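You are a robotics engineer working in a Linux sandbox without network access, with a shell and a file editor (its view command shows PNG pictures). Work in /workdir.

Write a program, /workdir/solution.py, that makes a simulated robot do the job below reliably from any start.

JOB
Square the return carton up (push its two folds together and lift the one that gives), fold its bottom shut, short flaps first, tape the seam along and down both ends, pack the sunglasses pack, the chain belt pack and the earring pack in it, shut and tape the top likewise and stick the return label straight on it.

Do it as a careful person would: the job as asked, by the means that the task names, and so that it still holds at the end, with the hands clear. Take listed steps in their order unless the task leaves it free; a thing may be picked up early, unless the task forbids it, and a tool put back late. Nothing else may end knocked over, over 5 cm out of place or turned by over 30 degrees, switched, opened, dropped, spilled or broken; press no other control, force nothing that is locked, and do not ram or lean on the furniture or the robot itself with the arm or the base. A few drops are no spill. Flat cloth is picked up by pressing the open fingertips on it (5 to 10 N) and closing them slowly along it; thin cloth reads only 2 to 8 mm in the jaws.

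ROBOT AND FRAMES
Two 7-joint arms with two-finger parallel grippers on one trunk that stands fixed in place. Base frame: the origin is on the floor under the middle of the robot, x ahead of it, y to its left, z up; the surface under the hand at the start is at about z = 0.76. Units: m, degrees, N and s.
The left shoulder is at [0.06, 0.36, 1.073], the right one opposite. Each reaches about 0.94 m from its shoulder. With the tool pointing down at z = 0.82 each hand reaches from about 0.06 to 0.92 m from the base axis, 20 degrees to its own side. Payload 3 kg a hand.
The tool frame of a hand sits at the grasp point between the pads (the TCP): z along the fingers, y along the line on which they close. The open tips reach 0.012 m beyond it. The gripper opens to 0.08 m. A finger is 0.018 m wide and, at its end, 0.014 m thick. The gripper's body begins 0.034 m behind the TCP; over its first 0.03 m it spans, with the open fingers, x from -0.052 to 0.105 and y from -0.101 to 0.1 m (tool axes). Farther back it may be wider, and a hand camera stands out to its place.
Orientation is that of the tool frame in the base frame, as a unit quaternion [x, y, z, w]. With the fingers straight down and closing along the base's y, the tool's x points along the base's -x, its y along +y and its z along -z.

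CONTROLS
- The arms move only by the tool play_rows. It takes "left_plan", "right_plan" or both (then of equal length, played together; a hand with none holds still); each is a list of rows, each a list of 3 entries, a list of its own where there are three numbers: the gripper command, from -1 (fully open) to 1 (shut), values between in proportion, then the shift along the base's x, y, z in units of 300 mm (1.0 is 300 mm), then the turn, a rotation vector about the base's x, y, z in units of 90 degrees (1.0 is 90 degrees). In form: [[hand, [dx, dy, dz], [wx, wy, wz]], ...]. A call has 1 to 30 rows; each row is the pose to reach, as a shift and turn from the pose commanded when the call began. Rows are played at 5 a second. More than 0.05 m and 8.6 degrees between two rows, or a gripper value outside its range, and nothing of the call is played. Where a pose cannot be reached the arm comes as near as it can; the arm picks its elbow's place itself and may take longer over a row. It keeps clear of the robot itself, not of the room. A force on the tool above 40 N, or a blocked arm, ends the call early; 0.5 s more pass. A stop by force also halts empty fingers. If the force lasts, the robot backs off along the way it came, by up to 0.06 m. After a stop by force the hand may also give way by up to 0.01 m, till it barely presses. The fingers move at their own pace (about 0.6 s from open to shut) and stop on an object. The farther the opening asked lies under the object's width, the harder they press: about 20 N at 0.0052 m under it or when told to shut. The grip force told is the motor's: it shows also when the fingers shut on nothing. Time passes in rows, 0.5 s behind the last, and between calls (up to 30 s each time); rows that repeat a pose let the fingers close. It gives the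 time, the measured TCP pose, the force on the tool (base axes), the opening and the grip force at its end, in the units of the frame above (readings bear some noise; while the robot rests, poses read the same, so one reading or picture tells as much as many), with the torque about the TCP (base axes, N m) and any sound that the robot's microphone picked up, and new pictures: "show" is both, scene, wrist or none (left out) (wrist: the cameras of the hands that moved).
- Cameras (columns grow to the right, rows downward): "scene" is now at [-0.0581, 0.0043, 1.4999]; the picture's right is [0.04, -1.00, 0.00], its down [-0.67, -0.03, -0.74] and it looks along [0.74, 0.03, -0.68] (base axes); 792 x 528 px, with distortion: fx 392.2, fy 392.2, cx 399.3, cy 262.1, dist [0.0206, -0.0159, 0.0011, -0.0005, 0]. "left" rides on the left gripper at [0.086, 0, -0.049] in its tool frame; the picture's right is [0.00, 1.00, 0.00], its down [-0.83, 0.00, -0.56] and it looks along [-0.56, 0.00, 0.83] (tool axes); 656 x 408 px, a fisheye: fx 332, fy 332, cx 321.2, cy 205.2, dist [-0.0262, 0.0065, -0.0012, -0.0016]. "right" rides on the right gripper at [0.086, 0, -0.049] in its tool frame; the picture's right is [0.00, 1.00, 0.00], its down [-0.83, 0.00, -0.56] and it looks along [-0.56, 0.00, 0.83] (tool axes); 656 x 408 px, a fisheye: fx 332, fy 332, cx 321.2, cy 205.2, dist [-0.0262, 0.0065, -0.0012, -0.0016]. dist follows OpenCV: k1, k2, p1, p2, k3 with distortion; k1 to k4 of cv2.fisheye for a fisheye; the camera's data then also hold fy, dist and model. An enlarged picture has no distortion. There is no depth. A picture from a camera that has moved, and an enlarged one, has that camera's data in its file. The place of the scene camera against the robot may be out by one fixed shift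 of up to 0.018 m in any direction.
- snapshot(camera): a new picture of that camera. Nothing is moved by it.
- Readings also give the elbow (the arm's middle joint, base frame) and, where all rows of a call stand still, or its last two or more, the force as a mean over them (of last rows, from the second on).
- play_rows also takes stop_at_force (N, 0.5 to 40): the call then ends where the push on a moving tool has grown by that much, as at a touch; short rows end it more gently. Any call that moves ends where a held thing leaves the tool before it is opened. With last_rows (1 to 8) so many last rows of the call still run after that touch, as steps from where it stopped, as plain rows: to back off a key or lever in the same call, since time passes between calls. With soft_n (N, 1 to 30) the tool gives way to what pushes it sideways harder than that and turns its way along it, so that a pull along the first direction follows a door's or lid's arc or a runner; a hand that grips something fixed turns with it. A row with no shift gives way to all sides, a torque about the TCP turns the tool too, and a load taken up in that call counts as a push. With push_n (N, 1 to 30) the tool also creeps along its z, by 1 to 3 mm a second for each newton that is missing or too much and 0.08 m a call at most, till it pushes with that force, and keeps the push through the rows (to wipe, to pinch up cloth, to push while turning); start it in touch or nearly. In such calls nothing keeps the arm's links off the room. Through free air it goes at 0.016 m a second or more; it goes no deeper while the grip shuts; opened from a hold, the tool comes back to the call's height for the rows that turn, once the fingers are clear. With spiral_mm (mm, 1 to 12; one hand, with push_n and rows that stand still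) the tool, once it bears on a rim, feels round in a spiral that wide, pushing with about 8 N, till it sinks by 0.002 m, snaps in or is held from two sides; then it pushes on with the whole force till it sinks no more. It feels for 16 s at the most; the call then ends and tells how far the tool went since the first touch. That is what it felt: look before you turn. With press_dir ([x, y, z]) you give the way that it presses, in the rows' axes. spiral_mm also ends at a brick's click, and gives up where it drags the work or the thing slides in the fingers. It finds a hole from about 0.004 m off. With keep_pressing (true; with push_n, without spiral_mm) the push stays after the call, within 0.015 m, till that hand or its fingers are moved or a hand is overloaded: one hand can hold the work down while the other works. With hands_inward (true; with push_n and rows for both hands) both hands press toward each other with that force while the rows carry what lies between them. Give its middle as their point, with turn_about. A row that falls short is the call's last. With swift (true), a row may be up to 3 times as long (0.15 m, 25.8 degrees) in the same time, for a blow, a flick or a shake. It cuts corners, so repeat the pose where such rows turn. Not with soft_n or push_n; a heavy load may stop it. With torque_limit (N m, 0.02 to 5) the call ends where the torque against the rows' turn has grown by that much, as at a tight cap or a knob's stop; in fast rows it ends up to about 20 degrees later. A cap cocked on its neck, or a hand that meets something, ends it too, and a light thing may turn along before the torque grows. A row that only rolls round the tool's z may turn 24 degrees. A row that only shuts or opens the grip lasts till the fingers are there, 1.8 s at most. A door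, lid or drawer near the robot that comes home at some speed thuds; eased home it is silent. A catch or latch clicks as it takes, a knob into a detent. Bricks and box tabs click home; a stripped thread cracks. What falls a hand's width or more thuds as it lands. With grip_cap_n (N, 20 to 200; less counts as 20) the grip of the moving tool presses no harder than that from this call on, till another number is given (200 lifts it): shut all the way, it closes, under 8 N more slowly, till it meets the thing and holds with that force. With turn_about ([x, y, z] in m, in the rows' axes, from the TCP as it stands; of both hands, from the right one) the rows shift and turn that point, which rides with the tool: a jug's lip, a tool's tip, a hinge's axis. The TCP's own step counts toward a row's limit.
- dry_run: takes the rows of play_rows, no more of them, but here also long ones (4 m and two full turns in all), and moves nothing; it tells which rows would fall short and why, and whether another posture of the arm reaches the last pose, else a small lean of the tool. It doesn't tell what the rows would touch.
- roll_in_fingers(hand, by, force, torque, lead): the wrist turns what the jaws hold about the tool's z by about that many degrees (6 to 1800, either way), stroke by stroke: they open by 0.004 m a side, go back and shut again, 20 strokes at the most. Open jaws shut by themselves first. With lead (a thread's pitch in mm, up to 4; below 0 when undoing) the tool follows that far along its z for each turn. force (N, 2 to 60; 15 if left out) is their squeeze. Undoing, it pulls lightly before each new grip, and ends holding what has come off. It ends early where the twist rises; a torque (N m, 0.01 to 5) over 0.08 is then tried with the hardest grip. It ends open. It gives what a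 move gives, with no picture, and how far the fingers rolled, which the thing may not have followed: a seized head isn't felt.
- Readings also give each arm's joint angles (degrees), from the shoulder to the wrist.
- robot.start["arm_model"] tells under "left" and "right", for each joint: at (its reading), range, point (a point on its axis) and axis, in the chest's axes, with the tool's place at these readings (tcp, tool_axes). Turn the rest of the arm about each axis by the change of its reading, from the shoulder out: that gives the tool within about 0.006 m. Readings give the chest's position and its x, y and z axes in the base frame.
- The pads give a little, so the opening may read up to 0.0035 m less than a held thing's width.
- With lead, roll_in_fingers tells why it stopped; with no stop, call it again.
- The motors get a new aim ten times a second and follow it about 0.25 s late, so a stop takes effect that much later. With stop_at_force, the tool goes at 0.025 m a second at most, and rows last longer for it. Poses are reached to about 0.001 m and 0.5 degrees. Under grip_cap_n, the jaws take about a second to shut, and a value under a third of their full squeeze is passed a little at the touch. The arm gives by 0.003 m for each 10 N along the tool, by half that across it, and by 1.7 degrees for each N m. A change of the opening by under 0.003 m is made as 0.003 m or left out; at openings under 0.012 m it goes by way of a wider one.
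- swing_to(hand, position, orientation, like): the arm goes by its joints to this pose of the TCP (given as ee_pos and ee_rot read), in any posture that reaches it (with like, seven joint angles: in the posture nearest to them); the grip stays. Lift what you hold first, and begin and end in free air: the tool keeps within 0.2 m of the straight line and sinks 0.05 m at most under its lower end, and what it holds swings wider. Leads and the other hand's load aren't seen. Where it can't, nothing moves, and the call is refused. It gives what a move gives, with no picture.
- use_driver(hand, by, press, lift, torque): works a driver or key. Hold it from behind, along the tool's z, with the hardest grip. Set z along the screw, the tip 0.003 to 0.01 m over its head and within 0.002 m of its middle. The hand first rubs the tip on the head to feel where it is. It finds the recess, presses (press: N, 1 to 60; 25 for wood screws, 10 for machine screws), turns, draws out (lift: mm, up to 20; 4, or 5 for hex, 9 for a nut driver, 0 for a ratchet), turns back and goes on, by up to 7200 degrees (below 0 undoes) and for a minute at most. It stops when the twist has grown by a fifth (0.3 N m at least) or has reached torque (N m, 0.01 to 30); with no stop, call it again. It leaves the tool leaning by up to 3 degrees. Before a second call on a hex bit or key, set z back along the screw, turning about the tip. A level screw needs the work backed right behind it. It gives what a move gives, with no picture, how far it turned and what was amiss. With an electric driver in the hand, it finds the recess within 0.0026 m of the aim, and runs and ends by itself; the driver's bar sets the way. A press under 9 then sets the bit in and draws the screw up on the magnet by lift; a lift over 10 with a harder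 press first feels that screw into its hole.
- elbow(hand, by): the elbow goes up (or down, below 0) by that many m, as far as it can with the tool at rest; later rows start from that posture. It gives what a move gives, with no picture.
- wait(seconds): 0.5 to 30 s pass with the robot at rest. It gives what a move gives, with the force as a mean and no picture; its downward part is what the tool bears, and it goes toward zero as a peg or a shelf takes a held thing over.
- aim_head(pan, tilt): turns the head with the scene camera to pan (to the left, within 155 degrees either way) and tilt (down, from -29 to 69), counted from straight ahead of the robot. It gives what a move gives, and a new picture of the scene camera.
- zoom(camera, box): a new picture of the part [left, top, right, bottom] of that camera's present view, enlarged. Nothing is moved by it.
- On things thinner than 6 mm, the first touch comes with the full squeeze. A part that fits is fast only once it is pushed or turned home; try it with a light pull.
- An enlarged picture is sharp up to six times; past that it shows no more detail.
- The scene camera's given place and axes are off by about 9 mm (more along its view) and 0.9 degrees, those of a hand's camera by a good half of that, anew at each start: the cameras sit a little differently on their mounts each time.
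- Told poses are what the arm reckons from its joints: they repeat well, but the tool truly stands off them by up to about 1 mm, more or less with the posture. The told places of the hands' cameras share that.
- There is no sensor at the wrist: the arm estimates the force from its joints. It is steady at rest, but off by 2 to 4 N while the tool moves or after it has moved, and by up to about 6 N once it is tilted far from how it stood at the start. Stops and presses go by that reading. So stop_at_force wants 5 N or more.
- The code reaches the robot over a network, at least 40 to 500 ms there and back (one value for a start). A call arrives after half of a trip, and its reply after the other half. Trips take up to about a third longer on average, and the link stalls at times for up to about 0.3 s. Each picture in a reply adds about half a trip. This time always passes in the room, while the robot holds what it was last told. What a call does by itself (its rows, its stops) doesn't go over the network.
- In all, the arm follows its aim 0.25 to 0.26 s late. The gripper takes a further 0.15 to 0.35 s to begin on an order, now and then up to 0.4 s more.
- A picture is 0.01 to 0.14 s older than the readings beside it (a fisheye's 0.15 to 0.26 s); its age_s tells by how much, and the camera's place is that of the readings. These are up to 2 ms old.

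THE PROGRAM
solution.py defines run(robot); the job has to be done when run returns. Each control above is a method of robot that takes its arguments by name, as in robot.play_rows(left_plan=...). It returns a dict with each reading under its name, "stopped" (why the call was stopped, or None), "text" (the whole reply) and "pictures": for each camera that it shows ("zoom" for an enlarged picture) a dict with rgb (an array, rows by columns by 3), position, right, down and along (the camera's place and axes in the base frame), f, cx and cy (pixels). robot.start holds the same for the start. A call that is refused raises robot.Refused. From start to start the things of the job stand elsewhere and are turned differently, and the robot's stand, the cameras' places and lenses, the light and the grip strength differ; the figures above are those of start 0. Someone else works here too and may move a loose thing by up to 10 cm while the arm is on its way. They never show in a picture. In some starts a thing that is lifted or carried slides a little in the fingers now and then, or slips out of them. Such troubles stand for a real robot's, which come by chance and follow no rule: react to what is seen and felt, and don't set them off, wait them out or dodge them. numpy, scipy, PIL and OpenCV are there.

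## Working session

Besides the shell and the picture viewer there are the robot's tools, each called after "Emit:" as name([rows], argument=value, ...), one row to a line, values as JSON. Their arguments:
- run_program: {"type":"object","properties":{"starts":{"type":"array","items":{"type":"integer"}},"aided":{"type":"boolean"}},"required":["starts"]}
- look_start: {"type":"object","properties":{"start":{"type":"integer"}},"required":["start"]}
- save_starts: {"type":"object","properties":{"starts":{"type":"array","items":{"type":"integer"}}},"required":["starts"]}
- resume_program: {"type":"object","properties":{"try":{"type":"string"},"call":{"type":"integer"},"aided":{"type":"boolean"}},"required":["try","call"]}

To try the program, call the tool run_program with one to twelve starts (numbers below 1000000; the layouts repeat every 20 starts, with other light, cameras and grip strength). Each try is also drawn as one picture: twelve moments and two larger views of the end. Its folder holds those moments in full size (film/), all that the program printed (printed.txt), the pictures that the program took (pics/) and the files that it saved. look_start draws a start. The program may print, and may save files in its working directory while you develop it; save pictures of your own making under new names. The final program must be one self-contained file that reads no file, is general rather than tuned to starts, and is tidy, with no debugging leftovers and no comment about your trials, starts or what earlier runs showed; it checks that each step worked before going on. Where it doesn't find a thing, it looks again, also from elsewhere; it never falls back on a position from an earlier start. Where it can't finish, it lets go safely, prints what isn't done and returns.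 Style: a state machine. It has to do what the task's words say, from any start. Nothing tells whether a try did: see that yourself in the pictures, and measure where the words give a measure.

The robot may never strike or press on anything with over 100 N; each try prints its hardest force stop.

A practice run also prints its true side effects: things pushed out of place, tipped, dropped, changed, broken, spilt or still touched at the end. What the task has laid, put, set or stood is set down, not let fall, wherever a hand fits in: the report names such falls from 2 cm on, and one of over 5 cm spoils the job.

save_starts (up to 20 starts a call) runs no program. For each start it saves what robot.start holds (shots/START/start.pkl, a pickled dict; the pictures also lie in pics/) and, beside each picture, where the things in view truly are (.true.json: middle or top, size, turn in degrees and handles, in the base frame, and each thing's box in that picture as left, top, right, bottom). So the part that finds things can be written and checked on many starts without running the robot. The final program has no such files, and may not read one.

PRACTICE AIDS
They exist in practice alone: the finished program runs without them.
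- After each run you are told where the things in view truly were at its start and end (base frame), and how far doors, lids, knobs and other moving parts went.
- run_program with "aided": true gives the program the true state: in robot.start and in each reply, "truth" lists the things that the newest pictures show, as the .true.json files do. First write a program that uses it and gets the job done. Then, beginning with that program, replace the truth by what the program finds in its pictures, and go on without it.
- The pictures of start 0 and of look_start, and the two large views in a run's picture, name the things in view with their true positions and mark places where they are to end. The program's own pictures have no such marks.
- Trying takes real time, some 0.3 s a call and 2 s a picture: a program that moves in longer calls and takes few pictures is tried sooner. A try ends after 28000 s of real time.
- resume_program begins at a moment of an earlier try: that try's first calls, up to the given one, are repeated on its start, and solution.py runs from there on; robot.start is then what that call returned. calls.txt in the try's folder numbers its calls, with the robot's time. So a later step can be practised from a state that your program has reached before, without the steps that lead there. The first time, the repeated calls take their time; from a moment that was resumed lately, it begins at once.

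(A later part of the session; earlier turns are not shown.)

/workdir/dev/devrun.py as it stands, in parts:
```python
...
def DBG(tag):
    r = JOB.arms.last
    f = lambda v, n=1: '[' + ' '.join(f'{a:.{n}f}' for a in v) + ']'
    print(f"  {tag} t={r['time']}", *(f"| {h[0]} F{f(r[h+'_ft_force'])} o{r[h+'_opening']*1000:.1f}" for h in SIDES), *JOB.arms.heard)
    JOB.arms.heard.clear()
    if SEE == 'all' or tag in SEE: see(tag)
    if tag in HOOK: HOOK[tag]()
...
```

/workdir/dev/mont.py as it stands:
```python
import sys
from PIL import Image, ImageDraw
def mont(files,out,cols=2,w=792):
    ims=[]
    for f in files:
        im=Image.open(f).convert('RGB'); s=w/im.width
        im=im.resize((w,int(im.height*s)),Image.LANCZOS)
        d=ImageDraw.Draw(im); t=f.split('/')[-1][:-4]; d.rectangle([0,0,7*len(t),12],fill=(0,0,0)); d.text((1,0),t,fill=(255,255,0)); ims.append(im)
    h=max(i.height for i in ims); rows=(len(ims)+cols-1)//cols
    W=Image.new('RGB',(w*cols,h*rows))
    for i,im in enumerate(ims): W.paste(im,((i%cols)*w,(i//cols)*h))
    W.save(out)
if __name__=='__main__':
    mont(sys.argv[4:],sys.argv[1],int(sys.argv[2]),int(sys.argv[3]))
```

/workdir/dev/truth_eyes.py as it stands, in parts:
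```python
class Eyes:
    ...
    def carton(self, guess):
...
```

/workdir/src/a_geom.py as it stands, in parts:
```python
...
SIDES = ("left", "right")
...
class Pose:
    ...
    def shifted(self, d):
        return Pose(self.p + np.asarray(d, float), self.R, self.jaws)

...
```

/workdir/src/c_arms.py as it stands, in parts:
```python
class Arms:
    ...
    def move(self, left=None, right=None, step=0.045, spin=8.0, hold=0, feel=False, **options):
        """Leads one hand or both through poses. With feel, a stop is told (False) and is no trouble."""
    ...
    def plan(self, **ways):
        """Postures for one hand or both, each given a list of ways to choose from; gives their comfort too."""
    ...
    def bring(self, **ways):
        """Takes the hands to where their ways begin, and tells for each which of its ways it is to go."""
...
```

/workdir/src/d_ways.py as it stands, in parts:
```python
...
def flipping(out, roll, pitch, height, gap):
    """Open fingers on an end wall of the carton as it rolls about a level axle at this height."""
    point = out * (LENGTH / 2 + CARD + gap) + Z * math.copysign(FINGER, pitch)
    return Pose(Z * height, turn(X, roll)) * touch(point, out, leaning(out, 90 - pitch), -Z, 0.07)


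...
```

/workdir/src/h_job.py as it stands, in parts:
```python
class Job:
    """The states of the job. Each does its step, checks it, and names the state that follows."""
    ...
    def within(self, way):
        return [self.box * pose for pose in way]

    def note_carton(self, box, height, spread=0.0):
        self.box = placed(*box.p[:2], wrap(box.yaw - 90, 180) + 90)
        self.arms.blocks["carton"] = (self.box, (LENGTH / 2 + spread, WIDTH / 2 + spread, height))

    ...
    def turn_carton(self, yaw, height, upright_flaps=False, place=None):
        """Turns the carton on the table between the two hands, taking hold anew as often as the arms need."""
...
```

```bash
cd /workdir; cat src/d_ways.py
```

```text
# The carton's frame: origin on the table under its middle, x along the seam to the left, y toward the robot.
LENGTH, WIDTH, CARD, FLAP = 0.22, 0.16, 0.0035, 0.08
RIM = {"bottom": 0.1795, "top": 0.104}
FINGER, PAD = 0.00875, 0.014
PACKS = {"sunglasses": (0.15, 0.055, 0.04), "chain belt": (0.095, 0.056, 0.036), "earring": (0.075, 0.052, 0.028)}
LABEL, FEEDER = (0.114, 0.076), 0.075

# The tape gun's frame: x from the handle to the roller, z up as it lies.
GUN_HEIGHT, ROLLER, ROLLER_RADIUS = 0.029, np.array([0.14, -0.051, 0]), 0.0125
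GUN_GRIP = Pose([-0.047, -0.0175, -0.002], axes([sin(28), 0, -cos(28)], X))
GUN_BALLS = (([0.031, 0.008, 0], 0.06), (ROLLER, 0.035), ([-0.135, -0.0175, 0], 0.025))


class Flap:
    """One of the four upper flaps. Its angle counts from upright, and grows as it is folded in."""

    def __init__(self, out, rim):
        self.out, self.along = np.asarray(out, float), np.cross(Z, out)
        self.long = abs(out[1]) > 0.5
        self.span = LENGTH if self.long else WIDTH
        self.hinge = self.out * (WIDTH if self.long else LENGTH) / 2 + Z * (rim + CARD * self.long)

    def radial(self, angle):
        return Z * cos(angle) - self.out * sin(angle)

    def normal(self, angle):
        return self.out * cos(angle) + Z * sin(angle)

    def at(self, angle, radius, depth=CARD):
        return self.hinge + radius * self.radial(angle) + depth * self.normal(angle)


def touch(point, normal, z, x, jaws):
    """The hand with the foremost edge or corner of its finger ends on a point of a face."""
    R = axes(z, x)
    lead = np.sign(np.round(-np.asarray(normal) @ R, 3))
    return tip(point - R @ (lead * [FINGER, jaws / 2 + PAD, 0]), z, x, jaws)


def leaning(out, lean):
    return -out * sin(lean) - Z * cos(lean)


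def both_rolls(way):
    return [way, [pose.reversed() for pose in way]]


def diamond(opening):
    """The length of the diagonal between the folds, and its angles with the short and the long wall."""
    length = math.sqrt(LENGTH ** 2 + WIDTH ** 2 + 2 * LENGTH * WIDTH * cos(opening))
    long = math.degrees(math.asin(WIDTH * sin(opening) / length))
    return length, opening - long, long


def on_fold(side, opening, tilt, jaws, squeeze):
    """A hand on its fold of the opening carton. Frame: x from the left fold to the right one, z to the upper walls."""
    length, *angles = diamond(opening)
    upper, lower = angles if side == "left" else angles[::-1]
    z, y = np.array([sin(tilt), -cos(tilt)]), np.array([cos(tilt), sin(tilt)])
    up, down = np.array([-sin(upper), cos(upper)]), np.array([-sin(lower), -cos(lower)])
    if tilt >= 90 - lower:
        outer = np.linalg.solve([down, up], [CARD, CARD - jaws * (up @ y)])
    else:
        past = CARD * down + 0.002 * z
        outer = np.linalg.solve([y, up], [CARD * (down @ y), CARD - jaws * (up @ y)])
        outer = past if tilt < 45 or (outer - past) @ z < 0 else outer
    a, b = outer + y * jaws / 2
    s = 1 if side == "left" else -1
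    return tip([s * (a + squeeze - length / 2), 0, b], [s * z[0], 0, z[1]], -Y, jaws)


def pitched(pose, degrees):
    """The hand tilted about its closing line, on the corner of its fingers that then leads."""
    corner = math.copysign(FINGER, degrees)
    return pose.turned(pose.R[:, 1], -degrees, pose * [corner, 0, 0.012]).shifted(-pose.R[:, 0] * corner * bool(degrees))


def squaring_way(side, flat, stand, pitch=0):
    """From the folds of the flat carton up into the air, and round so that its bottom flaps point up."""
    s = 1 if side == "left" else -1
    tilt, height = (12, 0.0035) if side == "left" else (16, 0.009)
    across = s * X * cos(tilt) + Z * sin(tilt)
    beside = flat * tip(Z * height - s * X * 0.202 + 0.04 * across, leaning(-s * X, tilt), -Y, 0.08)
    pushed = beside.shifted(s * flat.R[:, 0] * 0.018)
    way = [beside.shifted(Z * 0.09), beside.shifted(Z * 0.02), beside, pushed, pushed.shifted(Z * 0.025 * (s < 0))]
    for opening, tilts, jaws, height, nose, roll, squeeze, share in (
            (20, (20, 22), 0.08, 0.04, 5, 0, 0.003, 0), (30, (28, 26), 0.06, 0.06, 3, 0, 0.002, 0),
            (45, (38, 32), 0.04, 0.1, 0, 0, 0.002, 0.1), (60, (50, 42), 0.025, 0.14, 0, 0, 0.001, 0.4),
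            (62, (70, 60), 0.025, 0.18, 0, 0, 0.001, 0.8), (66, (90, 90), 0.025, 0.23, 0, 0, 0.001, 1),
            (68, (90, 90), 0.025, 0.23, 0, 45, 0.001, 1), (70, (90, 90), 0.025, 0.22, 0, 90, 0.001, 1)):
        frame = flat.toward(stand, share) * Pose(Z * height, turn(Y, -nose) @ turn(X, -roll))
        way.append(frame * on_fold(side, opening, tilts[s < 0], jaws, squeeze))
    return [pitched(pose, pitch) for pose in way[:-3]] + way[-3:]


def standing_fold(side, stand, opening, height):
    return stand * Pose(Z * height, turn(X, -90)) * on_fold(side, opening, 90, 0.025, 0.001)


def prefold_way(flap, start, camera):
    """Shut fingers bend a short flap far in, so that it stays low, and leave."""
    def on(angle):
        tilt = max(42, 8 - angle)
        radius = 0.042 + PAD * (1 if angle + tilt < 90 else -1)
        return touch(flap.at(angle, radius) + 0.025 * camera, flap.normal(angle), leaning(flap.out, tilt), camera, 0)

    near = on(start).shifted(flap.out * 0.035)
    out = on(65).shifted(Z * 0.02)
    return [near.shifted(flap.out * 0.03 + Z * 0.05), near, *map(on, np.linspace(start, 130, 14)), on(110), on(90),
            on(75), out, out.back(0.09)]


def spread_way(flap, most, lean, camera):
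    """Open fingers reach in behind an upright flap and bend it outward."""
    def on(angle):
        return touch(flap.at(angle, 0.058, 0), -flap.normal(angle), leaning(flap.out, lean), camera * flap.out, 0.06)

    inside = on(0).shifted(-flap.out * (0.012 + 0.022 * sin(lean)))
    arc = [on(a) for a in np.linspace(-max(lean, 10), -most, 7)]
    return [inside.shifted(Z * 0.07), inside, *arc, *arc[-2:1:-1], arc[2].shifted(Z * 0.09)]


def holder(rim, side, angle, lift=0.0):
    """Open fingers on the ends of both short flaps, close by one long flap."""
    point = side * 0.05 + Z * (rim + 0.078 * cos(angle) + CARD * sin(angle) + lift)
    return tip(point, -Z, side, min(0.08, LENGTH - 0.148 * sin(angle)))


def pinch(flap, end, angle, jaws, inset=0.018):
    """The hand at one end of a long flap, with the flap between its pads."""
    radial = flap.radial(angle)
    return Pose(flap.at(angle, 0.068, CARD / 2) + end * (LENGTH / 2 - inset),
                axes(-end * cos(10) - radial * sin(10), radial), jaws)


def straddle(rim, angle, lift=0.0, lean=52):
    """The left fingers on both long flaps, near the left end."""
    point = Flap(Y, rim).at(angle, 0.066)
    return touch(X * 0.07 + Z * (point[2] + lift), Z, leaning(X, lean), -X, min(0.08, 2 * point[1]))


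def clamp(out, height, lean, gap):
    """Open fingers on the outside of the wall that faces out."""
    reach = abs(out @ [LENGTH, WIDTH, 0]) / 2 + CARD + gap
    return touch(out * reach + Z * height, out, leaning(out, lean), out, 0.07)


def flipping(out, roll, pitch, height, gap):
    """Open fingers on an end wall of the carton as it rolls about a level axle at this height."""
    point = out * (LENGTH / 2 + CARD + gap) + Z * math.copysign(FINGER, pitch)
    return Pose(Z * height, turn(X, roll)) * touch(point, out, leaning(out, 90 - pitch), -Z, 0.07)


def taping(top, x, up, lean):
    """The tape gun with its roller's axle at x, up over the carton's top, and its handle leaning to the left."""
    return Pose(X * x + Z * (top + up), axes(Y, leaning(X, lean))) * Pose(-ROLLER)


def pack_grip(size, roll):
    """The hand on a pack (frame: under its middle, x along it), leaning so that its camera is high."""
    return Pose(Z * (size[2] - 0.003), axes(leaning(-roll * X, 15), roll * X), 0.08)
```

```bash
cd /workdir; cat src/h_job.py; cat dev/mk.sh dev/truth_eyes.py dev/devrun.py
```

```text
class Job:
    """The states of the job. Each does its step, checks it, and names the state that follows."""

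    def __init__(self, robot):
        self.arms = Arms(robot)
        self.eyes = Eyes(self.arms)
        self.end = "bottom"
        self.strips = 0
        self.packed = []
        self.flat = self.box = self.gun_home = None
        self.angles = {}

    @property
    def rim(self):
        return RIM[self.end]

    @property
    def top(self):
        return self.rim + 2 * CARD

    def within(self, way):
        return [self.box * pose for pose in way]

    def note_carton(self, box, height, spread=0.0):
        self.box = placed(*box.p[:2], wrap(box.yaw - 90, 180) + 90)
        self.arms.blocks["carton"] = (self.box, (LENGTH / 2 + spread, WIDTH / 2 + spread, height))

    def park(self, *hands):
        self.arms.bring(**{h: [[Pose([0.4, 0.45 if h == "left" else -0.55, 1.17], axes(-Z, -X))]] for h in hands})

    def survey(self):
        self.arms.blocks["table"] = (placed(0.9, 0, 0), (0.6, 1.2, FEEDER))
        self.flat = self.eyes.flat()
        self.arms.blocks["behind"] = (placed(self.flat.p[0] + 0.6, -0.3, 0), (0.4, 0.6, 0.28))
        return "square"

    def square(self):
        arms, flat = self.arms, self.flat
        x, y = flat.p[0] - np.interp(flat.p[0], (0.5, 0.66), (-0.02, 0.045)), flat.p[1] + 0.05

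        stand = placed(x, y, -95)

        def ways(pitch):
            return {h: [squaring_way(h, flat, stand, pitch * (h == "left")) + [standing_fold(h, stand, 130, 0.135)]]
                    for h in SIDES}

        way = arms.bring(**max(map(ways, (0, -12, 12)), key=lambda w: min(20, arms.plan(**w)[0])))
        for part, step in ((slice(1, 3), 0.025), (slice(3, 5), 0.005), (slice(5, -1), 0.014)):
            arms.move(**{h: way[h][part] for h in SIDES}, step=step, spin=5)
        stages = [(a, 0.14) for a in (75, 90, 105, 120, 131, 131, 131, 120, 105, 90)] + [(90, 0.131)]
        arms.move(**{h: [standing_fold(h, stand, *s) for s in stages] for h in SIDES}, step=0.014, hold=1)
        arms.move(**{h: [arms.aim[h].back(0.04), arms.aim[h].back(0.06).shifted(Z * 0.1)] for h in SIDES}, step=0.025)
        self.note_carton(self.eyes.carton(stand * placed(0, 0, 142, 0)), self.rim + FLAP)
        self.turn_carton(80, self.rim + FLAP - 0.02, upright_flaps=True)
        return "fold_short"

    def turn_carton(self, yaw, height, upright_flaps=False, place=None):
        """Turns the carton on the table between the two hands, taking hold anew as often as the arms need."""
        arms, size = self.arms, self.arms.blocks["carton"][1]
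        place = self.box.p if place is None else place
        todo = yaw - self.box.yaw
        while abs(todo) > 3:
            out = max((X, Y, -X, -Y), key=lambda v: self.turn_room(azimuth(self.box.R @ v), todo))
            start = azimuth(self.box.R @ out) % 360
            by = math.copysign(min(abs(todo), self.turn_room(start, todo)), todo)
            goal = placed(*place[:2], self.box.yaw + by)
            squeeze = -0.003 if upright_flaps else -0.002

            def on(h, share, gap):
                lean = 25 if h == "left" else np.interp(start + by * share, (112, 138), (25, 5))
                return self.box.toward(goal, share) * clamp(out if h == "left" else -out, height, lean, gap)

            ways = {h: [on(h, 0, 0.025).shifted(Z * 0.07), on(h, 0, 0.025), on(h, 0, 0.006),
                        *(on(h, s, squeeze) for s in np.linspace(0, 1, 13)), on(h, 1, 0.02),
                        on(h, 1, 0.03).shifted(Z * 0.07)] for h in SIDES}
            way = arms.bring(left=both_rolls(ways["left"])[:1 if abs(out[1]) else 2], right=[ways["right"]])
            arms.move(**{h: way[h][1:3] for h in SIDES}, step=0.025)
            arms.move(**{h: way[h][3] for h in SIDES}, step=0.004, hold=1); DBG("clamp")
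            arms.move(**{h: way[h][4:-2] for h in SIDES}, step=0.02, hold=1); DBG("turned")
            arms.move(**{h: way[h][-2:] for h in SIDES}, step=0.025)
            todo -= by
            self.note_carton(goal, size[2], size[0] - LENGTH / 2)

    @staticmethod
    def turn_room(start, todo):
        """How far the hands can turn the carton when the left one holds the wall that faces this way."""
        start %= 360
        return 0 if not 50 <= start <= 158 else max(0, 151 - start if todo > 0 else start - 57)

    def fold_short(self):
        arms = self.arms
        flaps = dict(zip(SIDES, (Flap(X, self.rim), Flap(-X, self.rim))))
        ways = [{h: [self.within(prefold_way(flaps[h], self.angles.get(h, 0), camera))] for h in SIDES}
                for camera in (Y, -Y)]
        way = arms.bring(**max(ways, key=lambda w: arms.plan(**w)[0]))
        arms.move(**{h: way[h][1] for h in SIDES}, step=0.03)
        arms.move(**{h: way[h][2:-1] for h in SIDES}, step=0.012)
        arms.move(**{h: way[h][-1] for h in SIDES})
        self.note_carton(self.eyes.carton(self.box), self.rim + FLAP)
        return "fold_long"

    def fold_long(self):
        arms, ends = self.arms, {"left": X, "right": -X}

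        def rolled(h, side, angles, jaws=0.0, inset=0.018):
            return self.within([pinch(Flap(side, self.rim), ends[h], a, jaws, inset) for a in angles])

        def rest(side):
            return self.angles.get("near" if side[1] > 0 else "far", 0)

        def pinch_ways(h, side):
            return both_rolls(rolled(h, side, [rest(side)], 0.045, -0.06) + rolled(h, side, [rest(side)], 0.045)
                              + rolled(h, side, np.linspace(rest(side), 60, 11)) + rolled(h, side, (66, 73, 60, 48, 35))
                              + rolled(h, side, [35], 0.03) + rolled(h, side, [35], 0.03, -0.07))

        def holding(side):
            return [self.within([holder(self.rim, -side, 62, 0.1), holder(self.rim, -side, 62, 0.02)]
                                + [holder(self.rim, -side, a) for a in (*range(62, 95, 4), 94)])]

        side = max((Y, -Y), key=lambda s: min(arms.plan(left=pinch_ways("left", s), right=holding(s))[0],
                                              arms.postures("right", pinch_ways("right", -s))[0][1]))
        way = arms.bring(left=pinch_ways("left", side), right=holding(side))
        left = way["left"]
        arms.move(left[1], way["right"][1], step=0.025)
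        arms.grip(left=0, hold=2)
        arms.move(right=way["right"][2:], step=0.012); DBG("held")
        arms.move(left=left[3:13], step=0.014, spin=6.5, hold=1); DBG("first")
        arms.move(right=way["right"][0].shifted(Z * 0.01), step=0.03)
        right = arms.bring(right=pinch_ways("right", -side))["right"]
        arms.move(right=right[1], step=0.025)
        arms.grip(right=0, hold=2)
        arms.move(right=right[3:13], step=0.014, spin=6.5); DBG("second")
        arms.move(left[13:-2], right[13:-2], step=0.014, spin=6.5); DBG("both")
        arms.move(left[-2], right[-2], hold=3)
        arms.move(left[-1], right[-1], step=0.03)
        self.note_carton(self.eyes.carton(self.box), self.rim + FLAP)
        self.turn_carton(112, self.rim - 0.025)
        self.strips = 0
        return "tape"

    def tape(self):
        arms, rim, top = self.arms, self.rim, self.top
        self.note_carton(self.eyes.carton(self.box), top + 0.07 * (not self.strips))
        angles = range(90 if self.strips else 25, 91, 5)
        way = self.within([straddle(rim, angles[0], 0.06), straddle(rim, angles[0], 0.015)]
                          + [straddle(rim, a) for a in angles] + [straddle(rim, 90, -0.001, 35), straddle(rim, 90, -0.007, 35)])
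        way = arms.bring(left=both_rolls(way))["left"]
        arms.move(left=way[1], step=0.025)
        arms.move(left=way[2:], step=0.008, hold=2); DBG("straddle")
        self.note_carton(self.box, top)
        self.take_gun()
        edge, r = -LENGTH / 2 - CARD, ROLLER_RADIUS
        stations = [(edge - 0.06, 0, -55), (edge - 0.025, -0.06, -55), (edge - r + 0.007, -0.06, -55),
                    (edge - r + 0.007, -0.008, -55), (edge - r + 0.005, 0.003, -50), (edge - 0.003, r - 0.002, -35),
                    (edge + 0.006, r - 0.003, -25), (edge + 0.012, r - 0.006, -20), (0.015, r - 0.006, -20),
                    (0.012, 0.03, -35), (-0.04, 0.13, -45)]
        way = self.within([taping(top, *s) * GUN_GRIP for s in stations])
        arms.bring(right=[way])
        arms.move(right=way[1], step=0.025)
        arms.move(right=way[2], step=0.005, hold=2); DBG("wall")
        arms.move(right=way[3], step=0.005); DBG("leg")
        arms.move(right=way[4:8], step=0.008, spin=4); DBG("corner")
        arms.move(right=way[8], step=0.006, hold=1); DBG("top")
        arms.move(right=way[9:], step=0.015, spin=4); DBG("cut")
        self.lay_gun()
        arms.move(left=arms.aim["left"].shifted(Z * 0.07), step=0.02); DBG("taped")
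        self.strips += 1
        if self.strips == 1:
            self.turn_carton(self.box.yaw + 180, top - 0.03)
            return "tape"
        return "flip" if self.end == "bottom" else "label"

    def take_gun(self):
        arms = self.arms
        gun = self.eyes.gun()
        self.gun_home = self.gun_home or gun
        grip = (gun * GUN_GRIP).opened(0.05)
        arms.bring(right=[[grip.shifted(Z * 0.11), grip]])
        arms.move(right=[grip.shifted(Z * 0.03)], step=0.03)
        arms.move(right=grip, step=0.012, hold=1)
        arms.grip(right=0, hold=3); DBG("gun")
        arms.move(right=arms.aim["right"].shifted(Z * 0.13), step=0.02)
        arms.load["right"] = [(GUN_GRIP.inv() * point, radius) for point, radius in GUN_BALLS]

    def lay_gun(self):
        arms = self.arms
        grip = self.gun_home * GUN_GRIP
        arms.bring(right=[[grip.shifted(Z * 0.12), grip]])
        arms.move(right=grip.shifted(Z * 0.025), step=0.025)
        arms.move(right=grip.shifted(Z * 0.002), step=0.006, hold=1); DBG("laid")
        arms.grip(right=0.05, hold=3)
        arms.load["right"] = []
        arms.move(right=arms.aim["right"].shifted(Z * 0.1), step=0.03)

    def flip(self):
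        arms = self.arms
        self.note_carton(self.eyes.carton(self.box), self.top)
        if abs(self.box.yaw - 92) > 10:
            self.turn_carton(90, self.top - 0.03)
        axle, goal = 0.085, self.box
        stages = [(0, 33, self.top - axle), (0, 25, 0.17), (45, 12, 0.19), (90, 2, 0.19), (90, -2, 0.19), (135, -12, 0.19),
                  (180, -24, 0.16), (180, -24, axle + 0.015), (180, -24, axle)]

        def ways(out, sense):
            first, *_, last = rolled = [(out, sense * roll, pitch, height) for roll, pitch, height in stages]
            return [self.within([flipping(*first, 0.04).shifted(Z * 0.08), flipping(*first, 0.025), flipping(*first, 0.006),
                                 *(flipping(*s, -0.003) for s in rolled), flipping(*last, 0.015),
                                 flipping(*last, 0.04).shifted(Z * 0.12)])]

        way = arms.bring(**max(({"left": ways(X, s), "right": ways(-X, s)} for s in (1, -1)), key=lambda w: arms.plan(**w)[0]))
        arms.move(**{h: way[h][1:3] for h in SIDES}, step=0.025)
        arms.move(**{h: way[h][3] for h in SIDES}, step=0.004, hold=1); DBG("clamp")
        arms.move(**{h: way[h][4:-3] for h in SIDES}, step=0.02, spin=6); DBG("flipped")
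        arms.move(**{h: way[h][-3] for h in SIDES}, step=0.006, hold=1); DBG("down")
        arms.move(**{h: way[h][-2:] for h in SIDES}, step=0.025)
        self.end = "top"
        self.note_carton(self.eyes.carton(goal), self.rim + FLAP)
        return "spread"

    def spread(self):
        arms = self.arms
        for out, most, leans in ((X, 95, (22, 15)), (Y, 75, (25, 0))):
            flaps = dict(zip(SIDES, (Flap(out, self.rim), Flap(-out, self.rim))))
            ways = {h: [self.within(spread_way(flaps[h], most, lean, camera))
                        for camera in ((1, -1) if h == "left" and out[0] else (1,))] for h, lean in zip(SIDES, leans)}
            way = arms.bring(**ways)
            arms.move(**{h: way[h][1] for h in SIDES}, step=0.02)
            arms.move(**{h: way[h][2:9] for h in SIDES}, step=0.012); DBG("spread")
            arms.move(**{h: way[h][9:] for h in SIDES}, step=0.02)
            self.note_carton(self.eyes.carton(self.box), self.rim + FLAP, 0.05)
        self.angles = self.eyes.flaps()
        return "pack"

    def pack(self):
        arms = self.arms
        name = next(n for n in PACKS if n not in self.packed)
        size, slot = PACKS[name], (-1, 1, 0)[len(self.packed)]
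        pack = self.eyes.pack(name)
        best = (-math.inf,)
        for h, roll, camera in itertools.product(SIDES, (1, -1), (1, -1)):
            grip = pack * pack_grip(size, roll)
            tilt = 25 * slot if slot else -10 * (h == "left")
            R = turn(Y, -tilt) @ axes(leaning(-camera * Y, 15), camera * Y)
            put = self.box * Pose([0.06 * slot, 0, 0.056 if slot else 0.046], R)
            pick, lay = [grip.shifted(Z * 0.12), grip], [put.shifted(Z * 0.2), put]
            ease = min((arms.postures(h, [w]) or [(0, -99)])[0][1] for w in (pick, lay))
            best = max(best, (ease, h, pick, lay), key=lambda b: b[0])
        _, h, pick, lay = best; print("pack", name, h, round(best[0]))
        self.park(SIDES[h == "left"])
        arms.bring(**{h: [pick]})
        arms.move(**{h: pick[1].shifted(Z * 0.03)}, step=0.03)
        arms.move(**{h: pick[1]}, step=0.012, hold=1)
        arms.grip(**{h: 0}, hold=3); DBG("pack")
        arms.move(**{h: arms.aim[h].shifted(Z * 0.14)}, step=0.025)
        arms.load[h] = [(pack_grip(size, 1).inv() * [s * size[0] / 3, 0, size[2] / 2], 0.04) for s in (-1, 1)]
        arms.bring(**{h: [lay]})
        arms.move(**{h: lay[1].shifted(Z * 0.1)}, step=0.02)
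        arms.move(**{h: lay[1]}, step=0.008, hold=1); DBG("in")
        arms.grip(**{h: size[1] + 0.01}, hold=3); DBG("released")
        arms.load[h] = []
        arms.move(**{h: lay[0]}, step=0.02)
        self.packed.append(name)
        self.note_carton(self.eyes.carton(self.box), self.rim + FLAP, 0.05)
        if len(self.packed) < len(PACKS):
            return "pack"
        self.angles = self.eyes.flaps()
        return "fold_short"

    def label(self):
        return None
#!/bin/bash
# mk.sh RESUME_PKL STOP [START] [extra.py]
cd /workdir
{ cat src/a_geom.py src/b_chain.py src/c_arms.py src/d_ways.py dev/truth_eyes.py src/h_job.py dev/devrun.py
echo "RESUME='$1'; STOP='$2'; START='$3'"; [ -n "$4" ] && cat $4; } > solution.py
python3 -m py_compile solution.py


class Eyes:
    def __init__(self, arms):
        self.arms, self.T = arms, {}
        self.merge(arms.robot.start)
    def merge(self, r):
        self.T.update({t['name'].replace('return carton ', ''): t for t in r.get('truth') or []})
    def look(self):
        self.merge(self.arms.call('snapshot', camera='scene'))
        return self.T
    def flat(self):
        c = self.T['return carton']
        return placed(*(np.array(c['centre']) + 0.08 * heading(c['yaw']))[:2], c['yaw'])
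    def carton(self, guess):
        T = self.look(); c = T['return carton']
        th = T['left wall']['now']
        n = heading(c['yaw'] + 90); s = 1 if n[:2] @ (np.array(T['inside']['top']) - c['centre'])[:2] > 0 else -1
        P = np.array(c['centre']) + 0.08175 * heading(c['yaw'] + s * th)
        b = placed(P[0], P[1], c['yaw'])
        d = {k.replace(' flap','').replace('bottom','b').replace('top','t').replace(' wall','W').replace('left','L').replace('right','R').replace('front','F').replace('back','B').replace(' ',''): t['now'] for k, t in T.items() if 'now' in t}
        print('    carton', np.round(P, 3), c['yaw'], c['tilt'], 'off', np.round((b.p - guess.p)[:2] * 1000), round(wrap(b.yaw - guess.yaw, 180), 1), ' '.join(f'{k}={d[k]:.0f}' for k in sorted(d)))
        self.box = placed(P[0], P[1], wrap(c['yaw'] - 90, 180) + 90)
        return b
    def flaps(self):
        out = {}
        for k, t in self.T.items():
            if k.endswith('top flap'):
                v = self.box.inv() * t['pivot']
                out[('left' if v[0] > 0 else 'right') if abs(v[0]) > abs(v[1]) else ('near' if v[1] > 0 else 'far')] = t['now']
        return out
    def gun(self):
        T = self.look()
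        if 'blue tape gun' not in T: JOB.park('right'); T = self.look()
        g = T['blue tape gun']; print('    gun', g['centre'], g['yaw'], g['tilt'])
        return placed(*g['centre'][:2], g['yaw'], TABLE + GUN_HEIGHT)
    def pack(self, name):
        p = self.look()[name + ' pack']
        return placed(*p['centre'][:2], p['yaw'] + 90)
    def label(self):
        p = self.look()['return label']
        return placed(*p['centre'][:2], p['yaw'] + 90, TABLE + FEEDER)


import pickle, time as _time, traceback
_T0 = _time.time()
def DBG(tag):
    r = JOB.arms.last
    f = lambda v, n=1: '[' + ' '.join(f'{a:.{n}f}' for a in v) + ']'
    print(f"  {tag} t={r['time']}", *(f"| {h[0]} F{f(r[h+'_ft_force'])} o{r[h+'_opening']*1000:.1f}" for h in SIDES), *JOB.arms.heard)
    JOB.arms.heard.clear()
    if SEE == 'all' or tag in SEE: see(tag)
    if tag in HOOK: HOOK[tag]()
SEE = ()
def short(T):
    d = {k.replace(' flap','').replace('bottom','b').replace('top','t').replace(' wall','W').replace('left','L').replace('right','R').replace('front','F').replace('back','B').replace(' ',''): t['now'] for k, t in T.items() if 'now' in t}
    return ' '.join(f'{k}={d[k]:.0f}' for k in sorted(d) if abs(d[k]) > 2.5 and k not in ('BW', 'RW'))
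def see(tag, half=0.24, at=None):
    A = JOB.arms; pic = A.robot.start0['scene']
    P = JOB.box * [0, 0, JOB.top - 0.02] if at is None else at
    c = np.array([pic['right'], pic['down'], pic['along']]) @ (P - pic['position'])
    u, v = pic['cx'] + pic['f'] * c[0] / c[2], pic['cy'] + pic['f'] * c[1] / c[2]; s = half / c[2] * pic['f']
    r = A.robot.zoom(camera='scene', box=[int(max(0, u - s)), int(max(0, v - s * .66)), int(min(792, u + s)), int(min(528, v + s * .66))])
    import PIL.Image; PIL.Image.fromarray(r['pictures']['zoom']['rgb']).save(f'see_{A.robot.n:03d}_{tag}.png')
    T = {t['name'].replace('return carton ', ''): t for t in r.get('truth') or []}
    out = ''
    if 'return carton' in T:
        c = T['return carton']; out += f"front {np.round((JOB.box.inv() * c['centre']) * 1000)} yaw {wrap(c['yaw'] - JOB.box.yaw, 180):.0f} tilt {c['tilt']} " + short(T)
    if 'blue tape gun' in T and A.load['right']:
        g = T['blue tape gun']; G = A.pose('right') * GUN_GRIP.inv()
        out += f" gun off {np.round(G.inv() * g['centre'] * 1000)} yaw {g['yaw']} vs {G.yaw:.0f}"
    print('     ', out)
def look_pose(cam, target, up):
    a = unit(np.array(target) - np.array(cam)); d = -np.array(up, float); d = unit(d - a * (d @ a))
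    R = np.stack([np.cross(d, a), d, a], 1) @ np.array([[0, 1, 0], [-0.827, 0, -0.5622], [-0.5622, 0, 0.827]])
    return Pose(np.array(cam) - R @ np.array([0.086, 0, -0.049]), R)
def handlook(h, cam, target, tag):
    A = JOB.arms; A.bring(**{h: [[look_pose(cam, target, u)] for u in (Z, -Z)]})
    r = A.robot.zoom(camera=h, box=[148, 84, 508, 324])
    import PIL.Image; PIL.Image.fromarray(r['pictures']['zoom']['rgb']).save(f'see_{A.robot.n:03d}_{tag}.png')
HOOK = {}
class Counted:
    def __init__(self, robot, n): self.r, self.n, self.start, self.Refused = robot, n, robot.start, robot.Refused
    def __getattr__(self, k):
        def f(**kw):
            self.n += 1
            r = getattr(self.r, k)(**kw)
            ex = [l for l in r['text'].split('\n') if l and not l.startswith(('time', 'left_', 'right_', 'chest', 'head', 'left joints', 'right joints', 'stops so', 'stopped in', 'heard', 'picture'))]
            if ex and k in ('play_rows', 'swing_to'): print('   !', self.n, k, ' '.join(ex)[:200])
            return r
        return f
_plan = Arms.bring
def _bring(self, **ways):
    ease = self.plan(**ways)[0]
    if ease < 10: print('   low ease', list(ways), round(ease))
    return _plan(self, **ways)
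def dump(job, state, n):
    d = {k: v for k, v in job.__dict__.items() if k not in ('arms', 'eyes')}
    a = {k: job.arms.__dict__[k] for k in ('aim', 'load', 'blocks')}
    e = {k: v for k, v in job.eyes.__dict__.items() if k not in ('arms',)}
    class P(pickle.Pickler):
        def persistent_id(self, o): return (type(o).__name__, o.__dict__) if type(o).__module__ == Pose.__module__ and not isinstance(o, type) and hasattr(o, '__dict__') and not callable(o) else None
    with open(f'state_{n}.pkl', 'wb') as f: P(f).dump((state, d, a, e, job.arms.robot.start0))
def undump(path):
    class U(pickle.Unpickler):
        def persistent_load(self, pid):
            o = object.__new__(globals()[pid[0]]); o.__dict__.update(pid[1]); return o
    return U(open(path, 'rb')).load()
def run(robot):
    global JOB
    state, n = 'survey', 0
    if RESUME:
        state, d, a, e, start0 = undump(RESUME); n = int(RESUME.split('_')[-1][:-4])
    else:
        start0 = {k: robot.start[k] for k in ('arm_model', 'chest position')}
    if 'scene' not in start0: start0['scene'] = {k: v for k, v in (robot.start if not RESUME else robot.snapshot(camera='scene'))['pictures']['scene'].items() if k != 'rgb'}; n += bool(RESUME)
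    R = Counted(robot, n); R.start0 = start0; R.start = {**robot.start, **start0}
    job = JOB = Job(R)
    if RESUME:
        job.__dict__.update(d); job.arms.__dict__.update(a); job.eyes.__dict__.update(e)
    state = START or state
    while state:
        print(f"== {state} call {R.n} t={job.arms.last['time']} rt={_time.time()-_T0:.0f}")
        if state == STOP and R.n > n + 1: dump(job, state, R.n); break
        dump(job, state, R.n)
        try: state = getattr(job, state)()
        except Exception:
            traceback.print_exc(limit=-3, file=__import__('sys').stdout); DBG('failed'); break
```

```bash
cd /workdir; ls runs/034_start4 runs/034_start4/film; cat runs/034_start4/printed.txt; cat runs/033_start4/printed.txt | tail -30; tail -12 runs/034_start4/calls.txt | cut -c1-200
```

```text
runs/034_start4:
calls.txt
film
film.png
pics
printed.txt
see_182_flipped.png
solution.py
state_160.pkl
state_185.pkl

runs/034_start4/film:
00_137s.png
01_154s.png
02_173s.png
03_197s.png
04_224s.png
05_253s.png
06_283s.png
07_316s.png
08_357s.png
09_378s.png
10_425s.png
11_453s.png
== flip call 160 t=377.4 rt=330
    carton [ 0.565 -0.195  0.891] 112.0 90 off [4. 3.] 0.0 BW=90 Bb=90 Bt=0 Fb=90 Ft=1 LW=90 Lb=90 Lt=-0 RW=90 Rb=90 Rt=-0
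  clamp t=396.7 | l F[-1.0 5.5 0.3] o69.9 | r F[0.7 -4.0 -0.8] o69.9
  turned t=400.2 | l F[0.6 4.1 -1.1] o69.9 | r F[0.0 -4.3 -0.8] o69.9
  clamp t=419.4 | l F[0.1 5.3 0.6] o69.9 | r F[-1.0 -7.9 0.4] o69.9
  flipped t=429.5 | l F[-1.6 7.7 2.6] o69.9 | r F[-1.7 -6.2 1.4] o69.9
      front [ -1. -32. 131.] yaw 0 tilt 90 Bb=90 Fb=90 LW=90 Lb=90 Rb=90
  down t=432.1 | l F[-0.5 5.6 0.5] o69.9 | r F[-2.1 -6.9 0.7] o69.9
    carton [ 0.515 -0.196  0.891] 90.0 90 off [-50.  -0.] 0.0 BW=90 Bb=90 Bt=0 Fb=90 Ft=-0 LW=90 Lb=90 Lt=-0 RW=90 Rb=90 Rt=0
== spread call 185 t=434.4 rt=400
Traceback (most recent call last):
  File "solution.py", line 931, in run
    try: state = getattr(job, state)()
                 ~~~~~~~~~~~~~~~~~~~^^
  File "solution.py", line 804, in spread
    arms.move(**{h: way[h][1] for h in SIDES}, step=0.02)
    ~~~~~~~~~^^^^^^^^^^^^^^^^^^^^^^^^^^^^^^^^^^^^^^^^^^^^
  File "solution.py", line 261, in move
    raise Trouble(self.last["stopped"] or f"the {short[0]} hand fell short")
<run_path>.Trouble: stopped in row 4 (left hand): the force on the tool passed its limit at 40 N (the readings are from after the stop); the commanded pose is now the measured one
  failed t=453.0 | l F[-3.0 4.4 6.0] o60.1 | r F[1.3 2.0 4.0] o59.9
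  clamp t=280.1 | l F[0.4 5.9 -0.4] o70.2 | r F[-4.0 -3.8 1.8] o69.9
  turned t=283.7 | l F[-3.1 7.4 -1.2] o70.2 | r F[-0.7 -4.6 -0.1] o69.9
      front [ 72. -59. 131.] yaw 51 tilt 90 Bb=90 Fb=90 LW=90 Lb=90 Rb=90
== tape call 119 t=286.3 rt=225
    carton [ 0.561 -0.198  0.891] 112.0 90 off [10.  4.] 0.0 BW=90 Bb=90 Bt=1 Fb=90 Ft=1 LW=90 Lb=90 Lt=-0 RW=90 Rb=90 Rt=-0
  straddle t=304.0 | l F[0.6 0.8 8.4] o27.7 | r F[0.6 0.5 1.1] o69.9
      front [ -0. -82. 131.] yaw 0 tilt 90 Bb=90 Fb=90 LW=90 Lb=90 Rb=90
    gun [0.654, -0.563, 0.789] 19.0 0
  gun t=319.5 | l F[0.4 0.0 8.2] o27.7 | r F[-2.5 0.5 3.3] o21.8
  wall t=335.1 | l F[-2.5 7.3 9.9] o27.7 | r F[2.3 -8.2 -2.6] o22.1
  leg t=338.2 | l F[-2.1 6.9 9.6] o27.7 | r F[0.6 -5.3 -3.2] o22.6 rip, rip
  corner t=343.1 | l F[-1.2 5.7 9.1] o27.7 | r F[-2.0 -1.6 5.2] o22.1 rip
  top t=348.3 | l F[-1.4 6.0 9.6] o27.7 | r F[-0.1 -2.4 4.7] o22.1 rip, rip, rip, rip
      front [  2. -82. 131.] yaw 0 tilt 90 Bb=90 Fb=90 Lb=90 Rb=90 gun off [ 2. -1. -1.] yaw 115.0 vs 111
  cut t=352.3 | l F[-2.1 6.1 10.0] o27.7 | r F[-0.9 0.6 -3.2] o22.0 snap
  laid t=362.6 | l F[-1.5 5.6 10.3] o27.8 | r F[-0.7 1.7 -2.9] o22.0
  taped t=368.4 | l F[1.0 0.6 -1.3] o27.9 | r F[-1.6 0.7 0.4] o50.1
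      front [  2. -82. 131.] yaw 0 tilt 90 Bb=90 Fb=90 LW=90 Lb=90 Rb=90
== flip call 160 t=378.0 rt=363
    carton [ 0.561 -0.196  0.891] 112.0 90 off [0. 2.] 0.0 BW=90 Bb=90 Bt=0 Fb=90 Ft=2 LW=90 Lb=90 Lt=-0 RW=90 Rb=90 Rt=-0
  clamp t=391.5 | l F[-1.4 6.3 1.1] o69.9 | r F[1.2 -5.3 -0.5] o69.9
  turned t=395.0 | l F[-0.3 6.3 -0.7] o69.9 | r F[-1.2 -4.3 0.5] o69.9
      front [-23. -58. 131.] yaw -22 tilt 90 Bb=90 Fb=90 LW=90 Lb=90 Rb=90
  clamp t=409.8 | l F[-0.6 8.0 1.0] o0.0 | r F[-1.4 -7.4 -0.6] o70.1
  flipped t=419.9 | l F[-1.3 6.7 0.9] o0.0 | r F[-1.3 -5.7 2.0] o69.9
      front [-4. 41. 52.] yaw 3 tilt 90 Bb=90 Fb=90 LW=90 Lb=90 Rb=90
  down t=422.7 | l F[1.5 4.6 7.7] o0.0 | r F[-1.7 -5.2 1.7] o69.9
      front [-4. 41. 52.] yaw 2 tilt 90 Bb=90 Fb=90 LW=90 Lb=90 Rb=90
    carton [ 0.602 -0.197  0.812] 92.0 90 off [41. -1.] 2.0 BW=90 Bb=90 Bt=0 Fb=90 Ft=1 LW=90 Lb=90 Lt=1 RW=90 Rb=90 Rt=1
== spread call 181 t=426.0 rt=425
182 429.9 s zoom
183 432.1 s play_rows
184 434.4 s play_rows
185 434.9 s snapshot
186 437.2 s swing_to
187 439.8 s swing_to
188 442.5 s swing_to
189 444.5 s swing_to
190 448.2 s swing_to
191 449.7 s swing_to
192 451.3 s play_rows
193 453.0 s play_rows
```

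View /workdir/runs/034_start4/see_182_flipped.png

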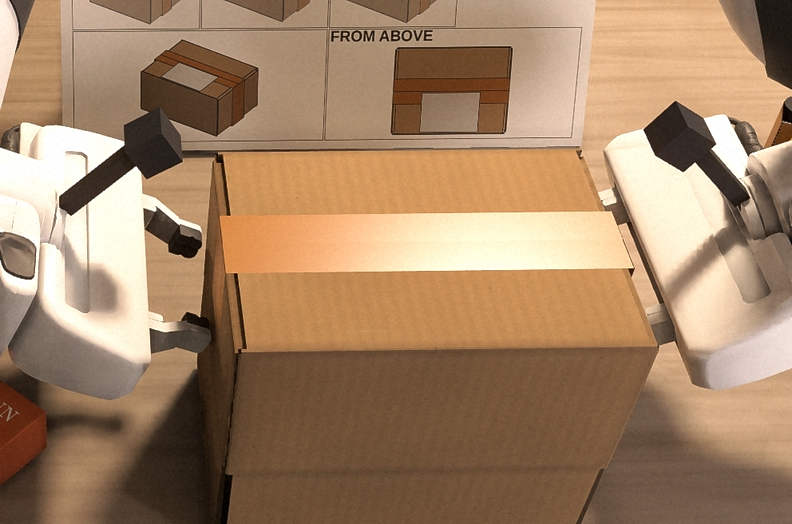

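```bash
cd /workdir; cat > /tmp/x.py <<'E'
SEE=('st',)
def exp(self):
    arms = self.arms
    self.note_carton(self.eyes.carton(self.box), self.top)
    self.turn_carton(90, self.top - 0.03)
    axle, goal = 0.085, self.box
    stages = [(0, 25, self.top - axle), (0, 25, 0.17), (45, 12, 0.19), (90, 2, 0.19), (90, -2, 0.19), (135, -12, 0.19),
              (180, -24, 0.16), (180, -24, axle + 0.015), (180, -24, axle)]
    def ways(out, sense):
        first, *_, last = rolled = [(out, sense * roll, pitch, height) for roll, pitch, height in stages]
        return [self.within([flipping(*first, 0.04).shifted(Z * 0.08), flipping(*first, 0.025), flipping(*first, 0.006),
                             *(flipping(*s, -0.003) for s in rolled), flipping(*last, 0.015),
                             flipping(*last, 0.04).shifted(Z * 0.12)])]
    way = arms.bring(**max(({"left": ways(X, s), "right": ways(-X, s)} for s in (1, -1)), key=lambda w: arms.plan(**w)[0]))
    arms.move(**{h: way[h][1:3] for h in SIDES}, step=0.025)
    arms.move(**{h: way[h][3] for h in SIDES}, step=0.004, hold=1); DBG("st")
    for k in range(4, 11):
        arms.move(**{h: way[h][k] for h in SIDES}, step=0.02, spin=6); DBG("st")
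Job.exp = exp
E
dev/mk.sh /workdir/runs/033_start4/state_160.pkl label exp /tmp/x.py
```

```text
(no output)
```

Emit:
resume_program(try="runs/033_start4", call=160, aided=true)

```text
start 4: the program ran to its end; ended at 442 s after 34 calls; force stops 0; side effects: return carton right is still touched; return carton left is still touched; picture: runs/035_start4/film.png
truly, at the start (base frame, m): return carton middle [0.576, -0.169, 0.762], turned -93.0 degrees; sunglasses pack middle [0.717, 0.073, 0.78], turned -89.0 degrees; return carton inside top [0.531, -0.167, 0.843], turned -93.0 degrees; chain belt pack middle [0.533, 0.075, 0.778], turned 137.0 degrees; earring pack middle [0.537, 0.192, 0.774], turned -92.0 degrees; return label middle [0.673, 0.253, 0.835], turned -119.0 degrees; return carton back wall middle [0.567, -0.329, 0.771], turned to 178.0 degrees (shut 90.0, open 0.0); return carton back top flap middle [0.659, -0.334, 0.771], turned to 0.0 degrees (shut 90.0, open 0.0); return carton back bottom flap middle [0.476, -0.324, 0.771], turned to 0.0 degrees (shut 90.0, open 0.0); return carton right bottom flap middle [0.478, -0.354, 0.765], turned to -0.0 degrees (shut 90.0, open 0.0); return carton front top flap middle [0.667, -0.174, 0.762], turned to 0.0 degrees (shut 90.0, open 0.0); return carton left wall middle [0.577, -0.139, 0.768], turned to 2.0 degrees (shut 90.0, open 0.0); blue tape gun middle [0.654, -0.563, 0.789], turned 19.0 degrees; return carton front bottom flap middle [0.484, -0.164, 0.762], turned to 0.0 degrees (shut 90.0, open 0.0); return carton left top flap middle [0.664, -0.144, 0.768], turned to 0.0 degrees (shut 90.0, open 0.0); return carton left bottom flap middle [0.49, -0.135, 0.768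], turned to 0.0 degrees (shut 90.0, open 0.0)
truly, at the end (base frame, m): return carton middle [0.592, -0.194, 0.891], turned 90.0 degrees; sunglasses pack middle [0.717, 0.073, 0.78], turned -89.0 degrees; return carton inside top [0.51, -0.194, 0.936], turned 90.0 degrees; chain belt pack middle [0.533, 0.074, 0.778], turned 137.0 degrees; earring pack middle [0.537, 0.192, 0.774], turned -92.0 degrees; return label middle [0.673, 0.253, 0.835], turned -119.0 degrees; return carton left wall middle [0.51, -0.306, 0.891], turned to 89.8 degrees (shut 90.0, open 0.0); return carton right wall middle [0.509, -0.082, 0.891], turned to 89.8 degrees (shut 90.0, open 0.0); return carton right top flap middle [0.509, -0.082, 0.804], turned to -0.0 degrees (shut 90.0, open 0.0); return carton left top flap middle [0.51, -0.306, 0.804], turned to 0.0 degrees (shut 90.0, open 0.0); return carton left bottom flap middle [0.51, -0.265, 0.938], turned to 89.8 degrees (shut 90.0, open 0.0); return carton right bottom flap middle [0.509, -0.123, 0.938], turned to 89.8 degrees (shut 90.0, open 0.0); return carton front top flap middle [0.592, -0.194, 0.8], turned to -0.7 degrees (shut 90.0, open 0.0); return carton front bottom flap middle [0.551, -0.194, 0.942], turned to 90.1 degrees (shut 90.0, open 0.0); return carton back bottom flap middle [0.469, -0.194, 0.942], turned to 90.1 degrees (shut 90.0, open 0.0); return carton back wall middle [0.428, -0.194, 0.891], turned to 90.2 degrees (shut 90.0, open 0.0)
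truly, parts that move: return carton back wall turns from 90 (shut) to 0 (open) degrees: 178 at the start, 81.6 to 178 on the way, 90.2 at the end; return carton back top flap turns from 90 (shut) to 0 (open) degrees: 0 at the start, -0.3 to 0.9 on the way, 0.1 at the end; return carton back bottom flap turns from 90 (shut) to 0 (open) degrees: 0 at the start, 0 to 90.3 on the way, 90.1 at the end; return carton right bottom flap turns from 90 (shut) to 0 (open) degrees: -0 at the start, -0 to 91 on the way, 89.8 at the end; return carton front top flap turns from 90 (shut) to 0 (open) degrees: 0 at the start, -4 to 1.8 on the way, -0.7 at the end; return carton left wall turns from 90 (shut) to 0 (open) degrees: 2 at the start, 2 to 98.4 on the way, 89.8 at the end; return carton front bottom flap turns from 90 (shut) to 0 (open) degrees: 0 at the start, 0 to 90.2 on the way, 90.1 at the end; return carton left top flap turns from 90 (shut) to 0 (open) degrees: 0 at the start, 0 to 0 on the way, 0 at the end
== exp call 160 t=378.8 rt=519
    carton [ 0.565 -0.194  0.891] 112.0 90 off [4. 4.] 0.0 BW=90 Bb=90 Bt=0 Fb=90 Ft=1 LW=90 Lb=90 Lt=-0 RW=90 Rb=90 Rt=-0
  clamp t=398.2 | l F[-1.0 5.4 1.0] o69.9 | r F[0.7 -4.2 0.3] o69.9
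  turned t=401.7 | l F[-0.2 6.0 -0.8] o69.9 | r F[-1.0 -4.5 1.5] o69.9
  st t=419.8 | l F[1.4 6.3 0.7] o69.9 | r F[-0.7 -7.3 -1.0] o69.9
      front [  0. -69. 131.] yaw 0 tilt 90 Bb=90 Fb=90 LW=90 Lb=90 Rb=90
  st t=422.4 | l F[1.2 7.2 -0.2] o69.9 | r F[-0.8 -5.4 0.2] o69.9
      front [  0. -69. 132.] yaw 0 tilt 90 Bb=90 Fb=90 LW=90 Lb=90 Rb=90
  st t=425.9 | l F[-0.3 5.5 4.1] o69.6 | r F[-0.4 -6.0 1.6] o69.7
      front [  0. -66. 131.] yaw 0 tilt 90 Bb=90 Fb=90 LW=90 Lb=90 Rb=90
  st t=429.4 | l F[-0.1 7.2 5.9] o69.2 | r F[-0.5 -5.8 5.5] o69.2
      front [  0. -48. 131.] yaw 1 tilt 90 Bb=90 Fb=90 Ft=-4 LW=90 Lb=90 Rb=90
  st t=431.5 | l F[1.5 5.7 4.5] o68.9 | r F[0.7 -7.2 4.5] o69.2
      front [  0. -47. 131.] yaw 1 tilt 90 Bb=90 Fb=90 Ft=-4 LW=90 Lb=90 Rb=90
  st t=435.0 | l F[-1.7 7.5 0.5] o69.9 | r F[-0.5 -7.1 0.7] o70.1
      front [  1. -20. 139.] yaw 0 tilt 82 Bb=90 Fb=90 LW=90 Lb=90 Rb=90
  st t=438.5 | l F[-1.3 6.0 2.0] o69.9 | r F[-1.3 -5.4 1.1] o69.9
      front [  0. -27. 131.] yaw 0 tilt 90 Bb=90 Fb=90 LW=90 Lb=90 Rb=90
  st t=441.0 | l F[0.6 6.9 0.3] o69.9 | r F[-1.0 -6.2 0.5] o69.9
      front [  0. -27. 131.] yaw 0 tilt 90 Bb=90 Fb=90 LW=90 Lb=90 Rb=90
```

```bash
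cd /workdir; grep -n "def flip" -A32 runs/033_start4/solution.py | cut -c1-190; ls runs/035_start4/*.png; python3 dev/mont.py /tmp/m.png 3 520 $(ls runs/035_start4/see_*.png | head -6)
```

```text
766:    def flip(self):
767-        arms = self.arms
768-        self.note_carton(self.eyes.carton(self.box), self.top)
769-        if abs(self.box.yaw - 92) > 10:
770-            self.turn_carton(90, self.top - 0.03)
771-        axle = 0.062
772-        stages = [(0, self.top - axle, 12), (0, 0.19, 8), (45, 0.2, 4), (90, 0.2, -4), (135, 0.2, -15),
773-                  (180, 0.17, -30), (180, axle + 0.02, -35), (180, axle, -35)]
774-        goal = self.box
775-
776-        def right(roll, height, pitch, gap):
777-            point = -X * (LENGTH / 2 + CARD + gap) + Z * math.copysign(FINGER, pitch)
778-            hand = touch(point, -X, leaning(-X, 90 - pitch), Z, 0.07)
779-            return Pose(Z * height, turn(X, -roll)) * hand
780-
781-        def left(height, gap):
782-            return touch(X * (LENGTH / 2 + CARD + gap) + Z * height, X, turn(Z, 8) @ leaning(X, 47), X, 0)
783-
784-        first, last = stages[0], stages[-1]
785-        ways = {"left": [left(first[1] + 0.06, 0.05), left(first[1], 0.03), left(first[1], 0.006),
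786-                         *(left(s[1], -0.003) for s in stages), left(axle, 0.03), left(axle + 0.1, 0.06)],
787-                "right": [right(*first, 0.05).shifted(Z * 0.06), right(*first, 0.03), right(*first, 0.006),
788-                          *(right(*s, -0.003) for s in stages), right(*last, 0.03), right(*last, 0.06).shifted(Z * 0.1)]}
789-        way = arms.bring(**{h: [self.within(ways[h])] for h in SIDES})
790-        arms.move(**{h: way[h][1:3] for h in SIDES}, step=0.025)
791-        arms.move(**{h: way[h][3] for h in SIDES}, step=0.004, hold=1); DBG("clamp")
792-        arms.move(**{h: way[h][4:-3] for h in SIDES}, step=0.02, spin=6); DBG("flipped")
793-        arms.move(**{h: way[h][-3] for h in SIDES}, step=0.006, hold=1); DBG("down")
794-        arms.move(**{h: way[h][-2:] for h in SIDES}, step=0.025)
795-        self.end = "top"
796-        self.note_carton(self.eyes.carton(goal), self.rim + FLAP)
797-        return "spread"
798-
runs/035_start4/film.png
runs/035_start4/see_180_st.png
runs/035_start4/see_182_st.png
runs/035_start4/see_184_st.png
runs/035_start4/see_186_st.png
runs/035_start4/see_188_st.png
runs/035_start4/see_190_st.png
runs/035_start4/see_192_st.png
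runs/035_start4/see_194_st.png
```

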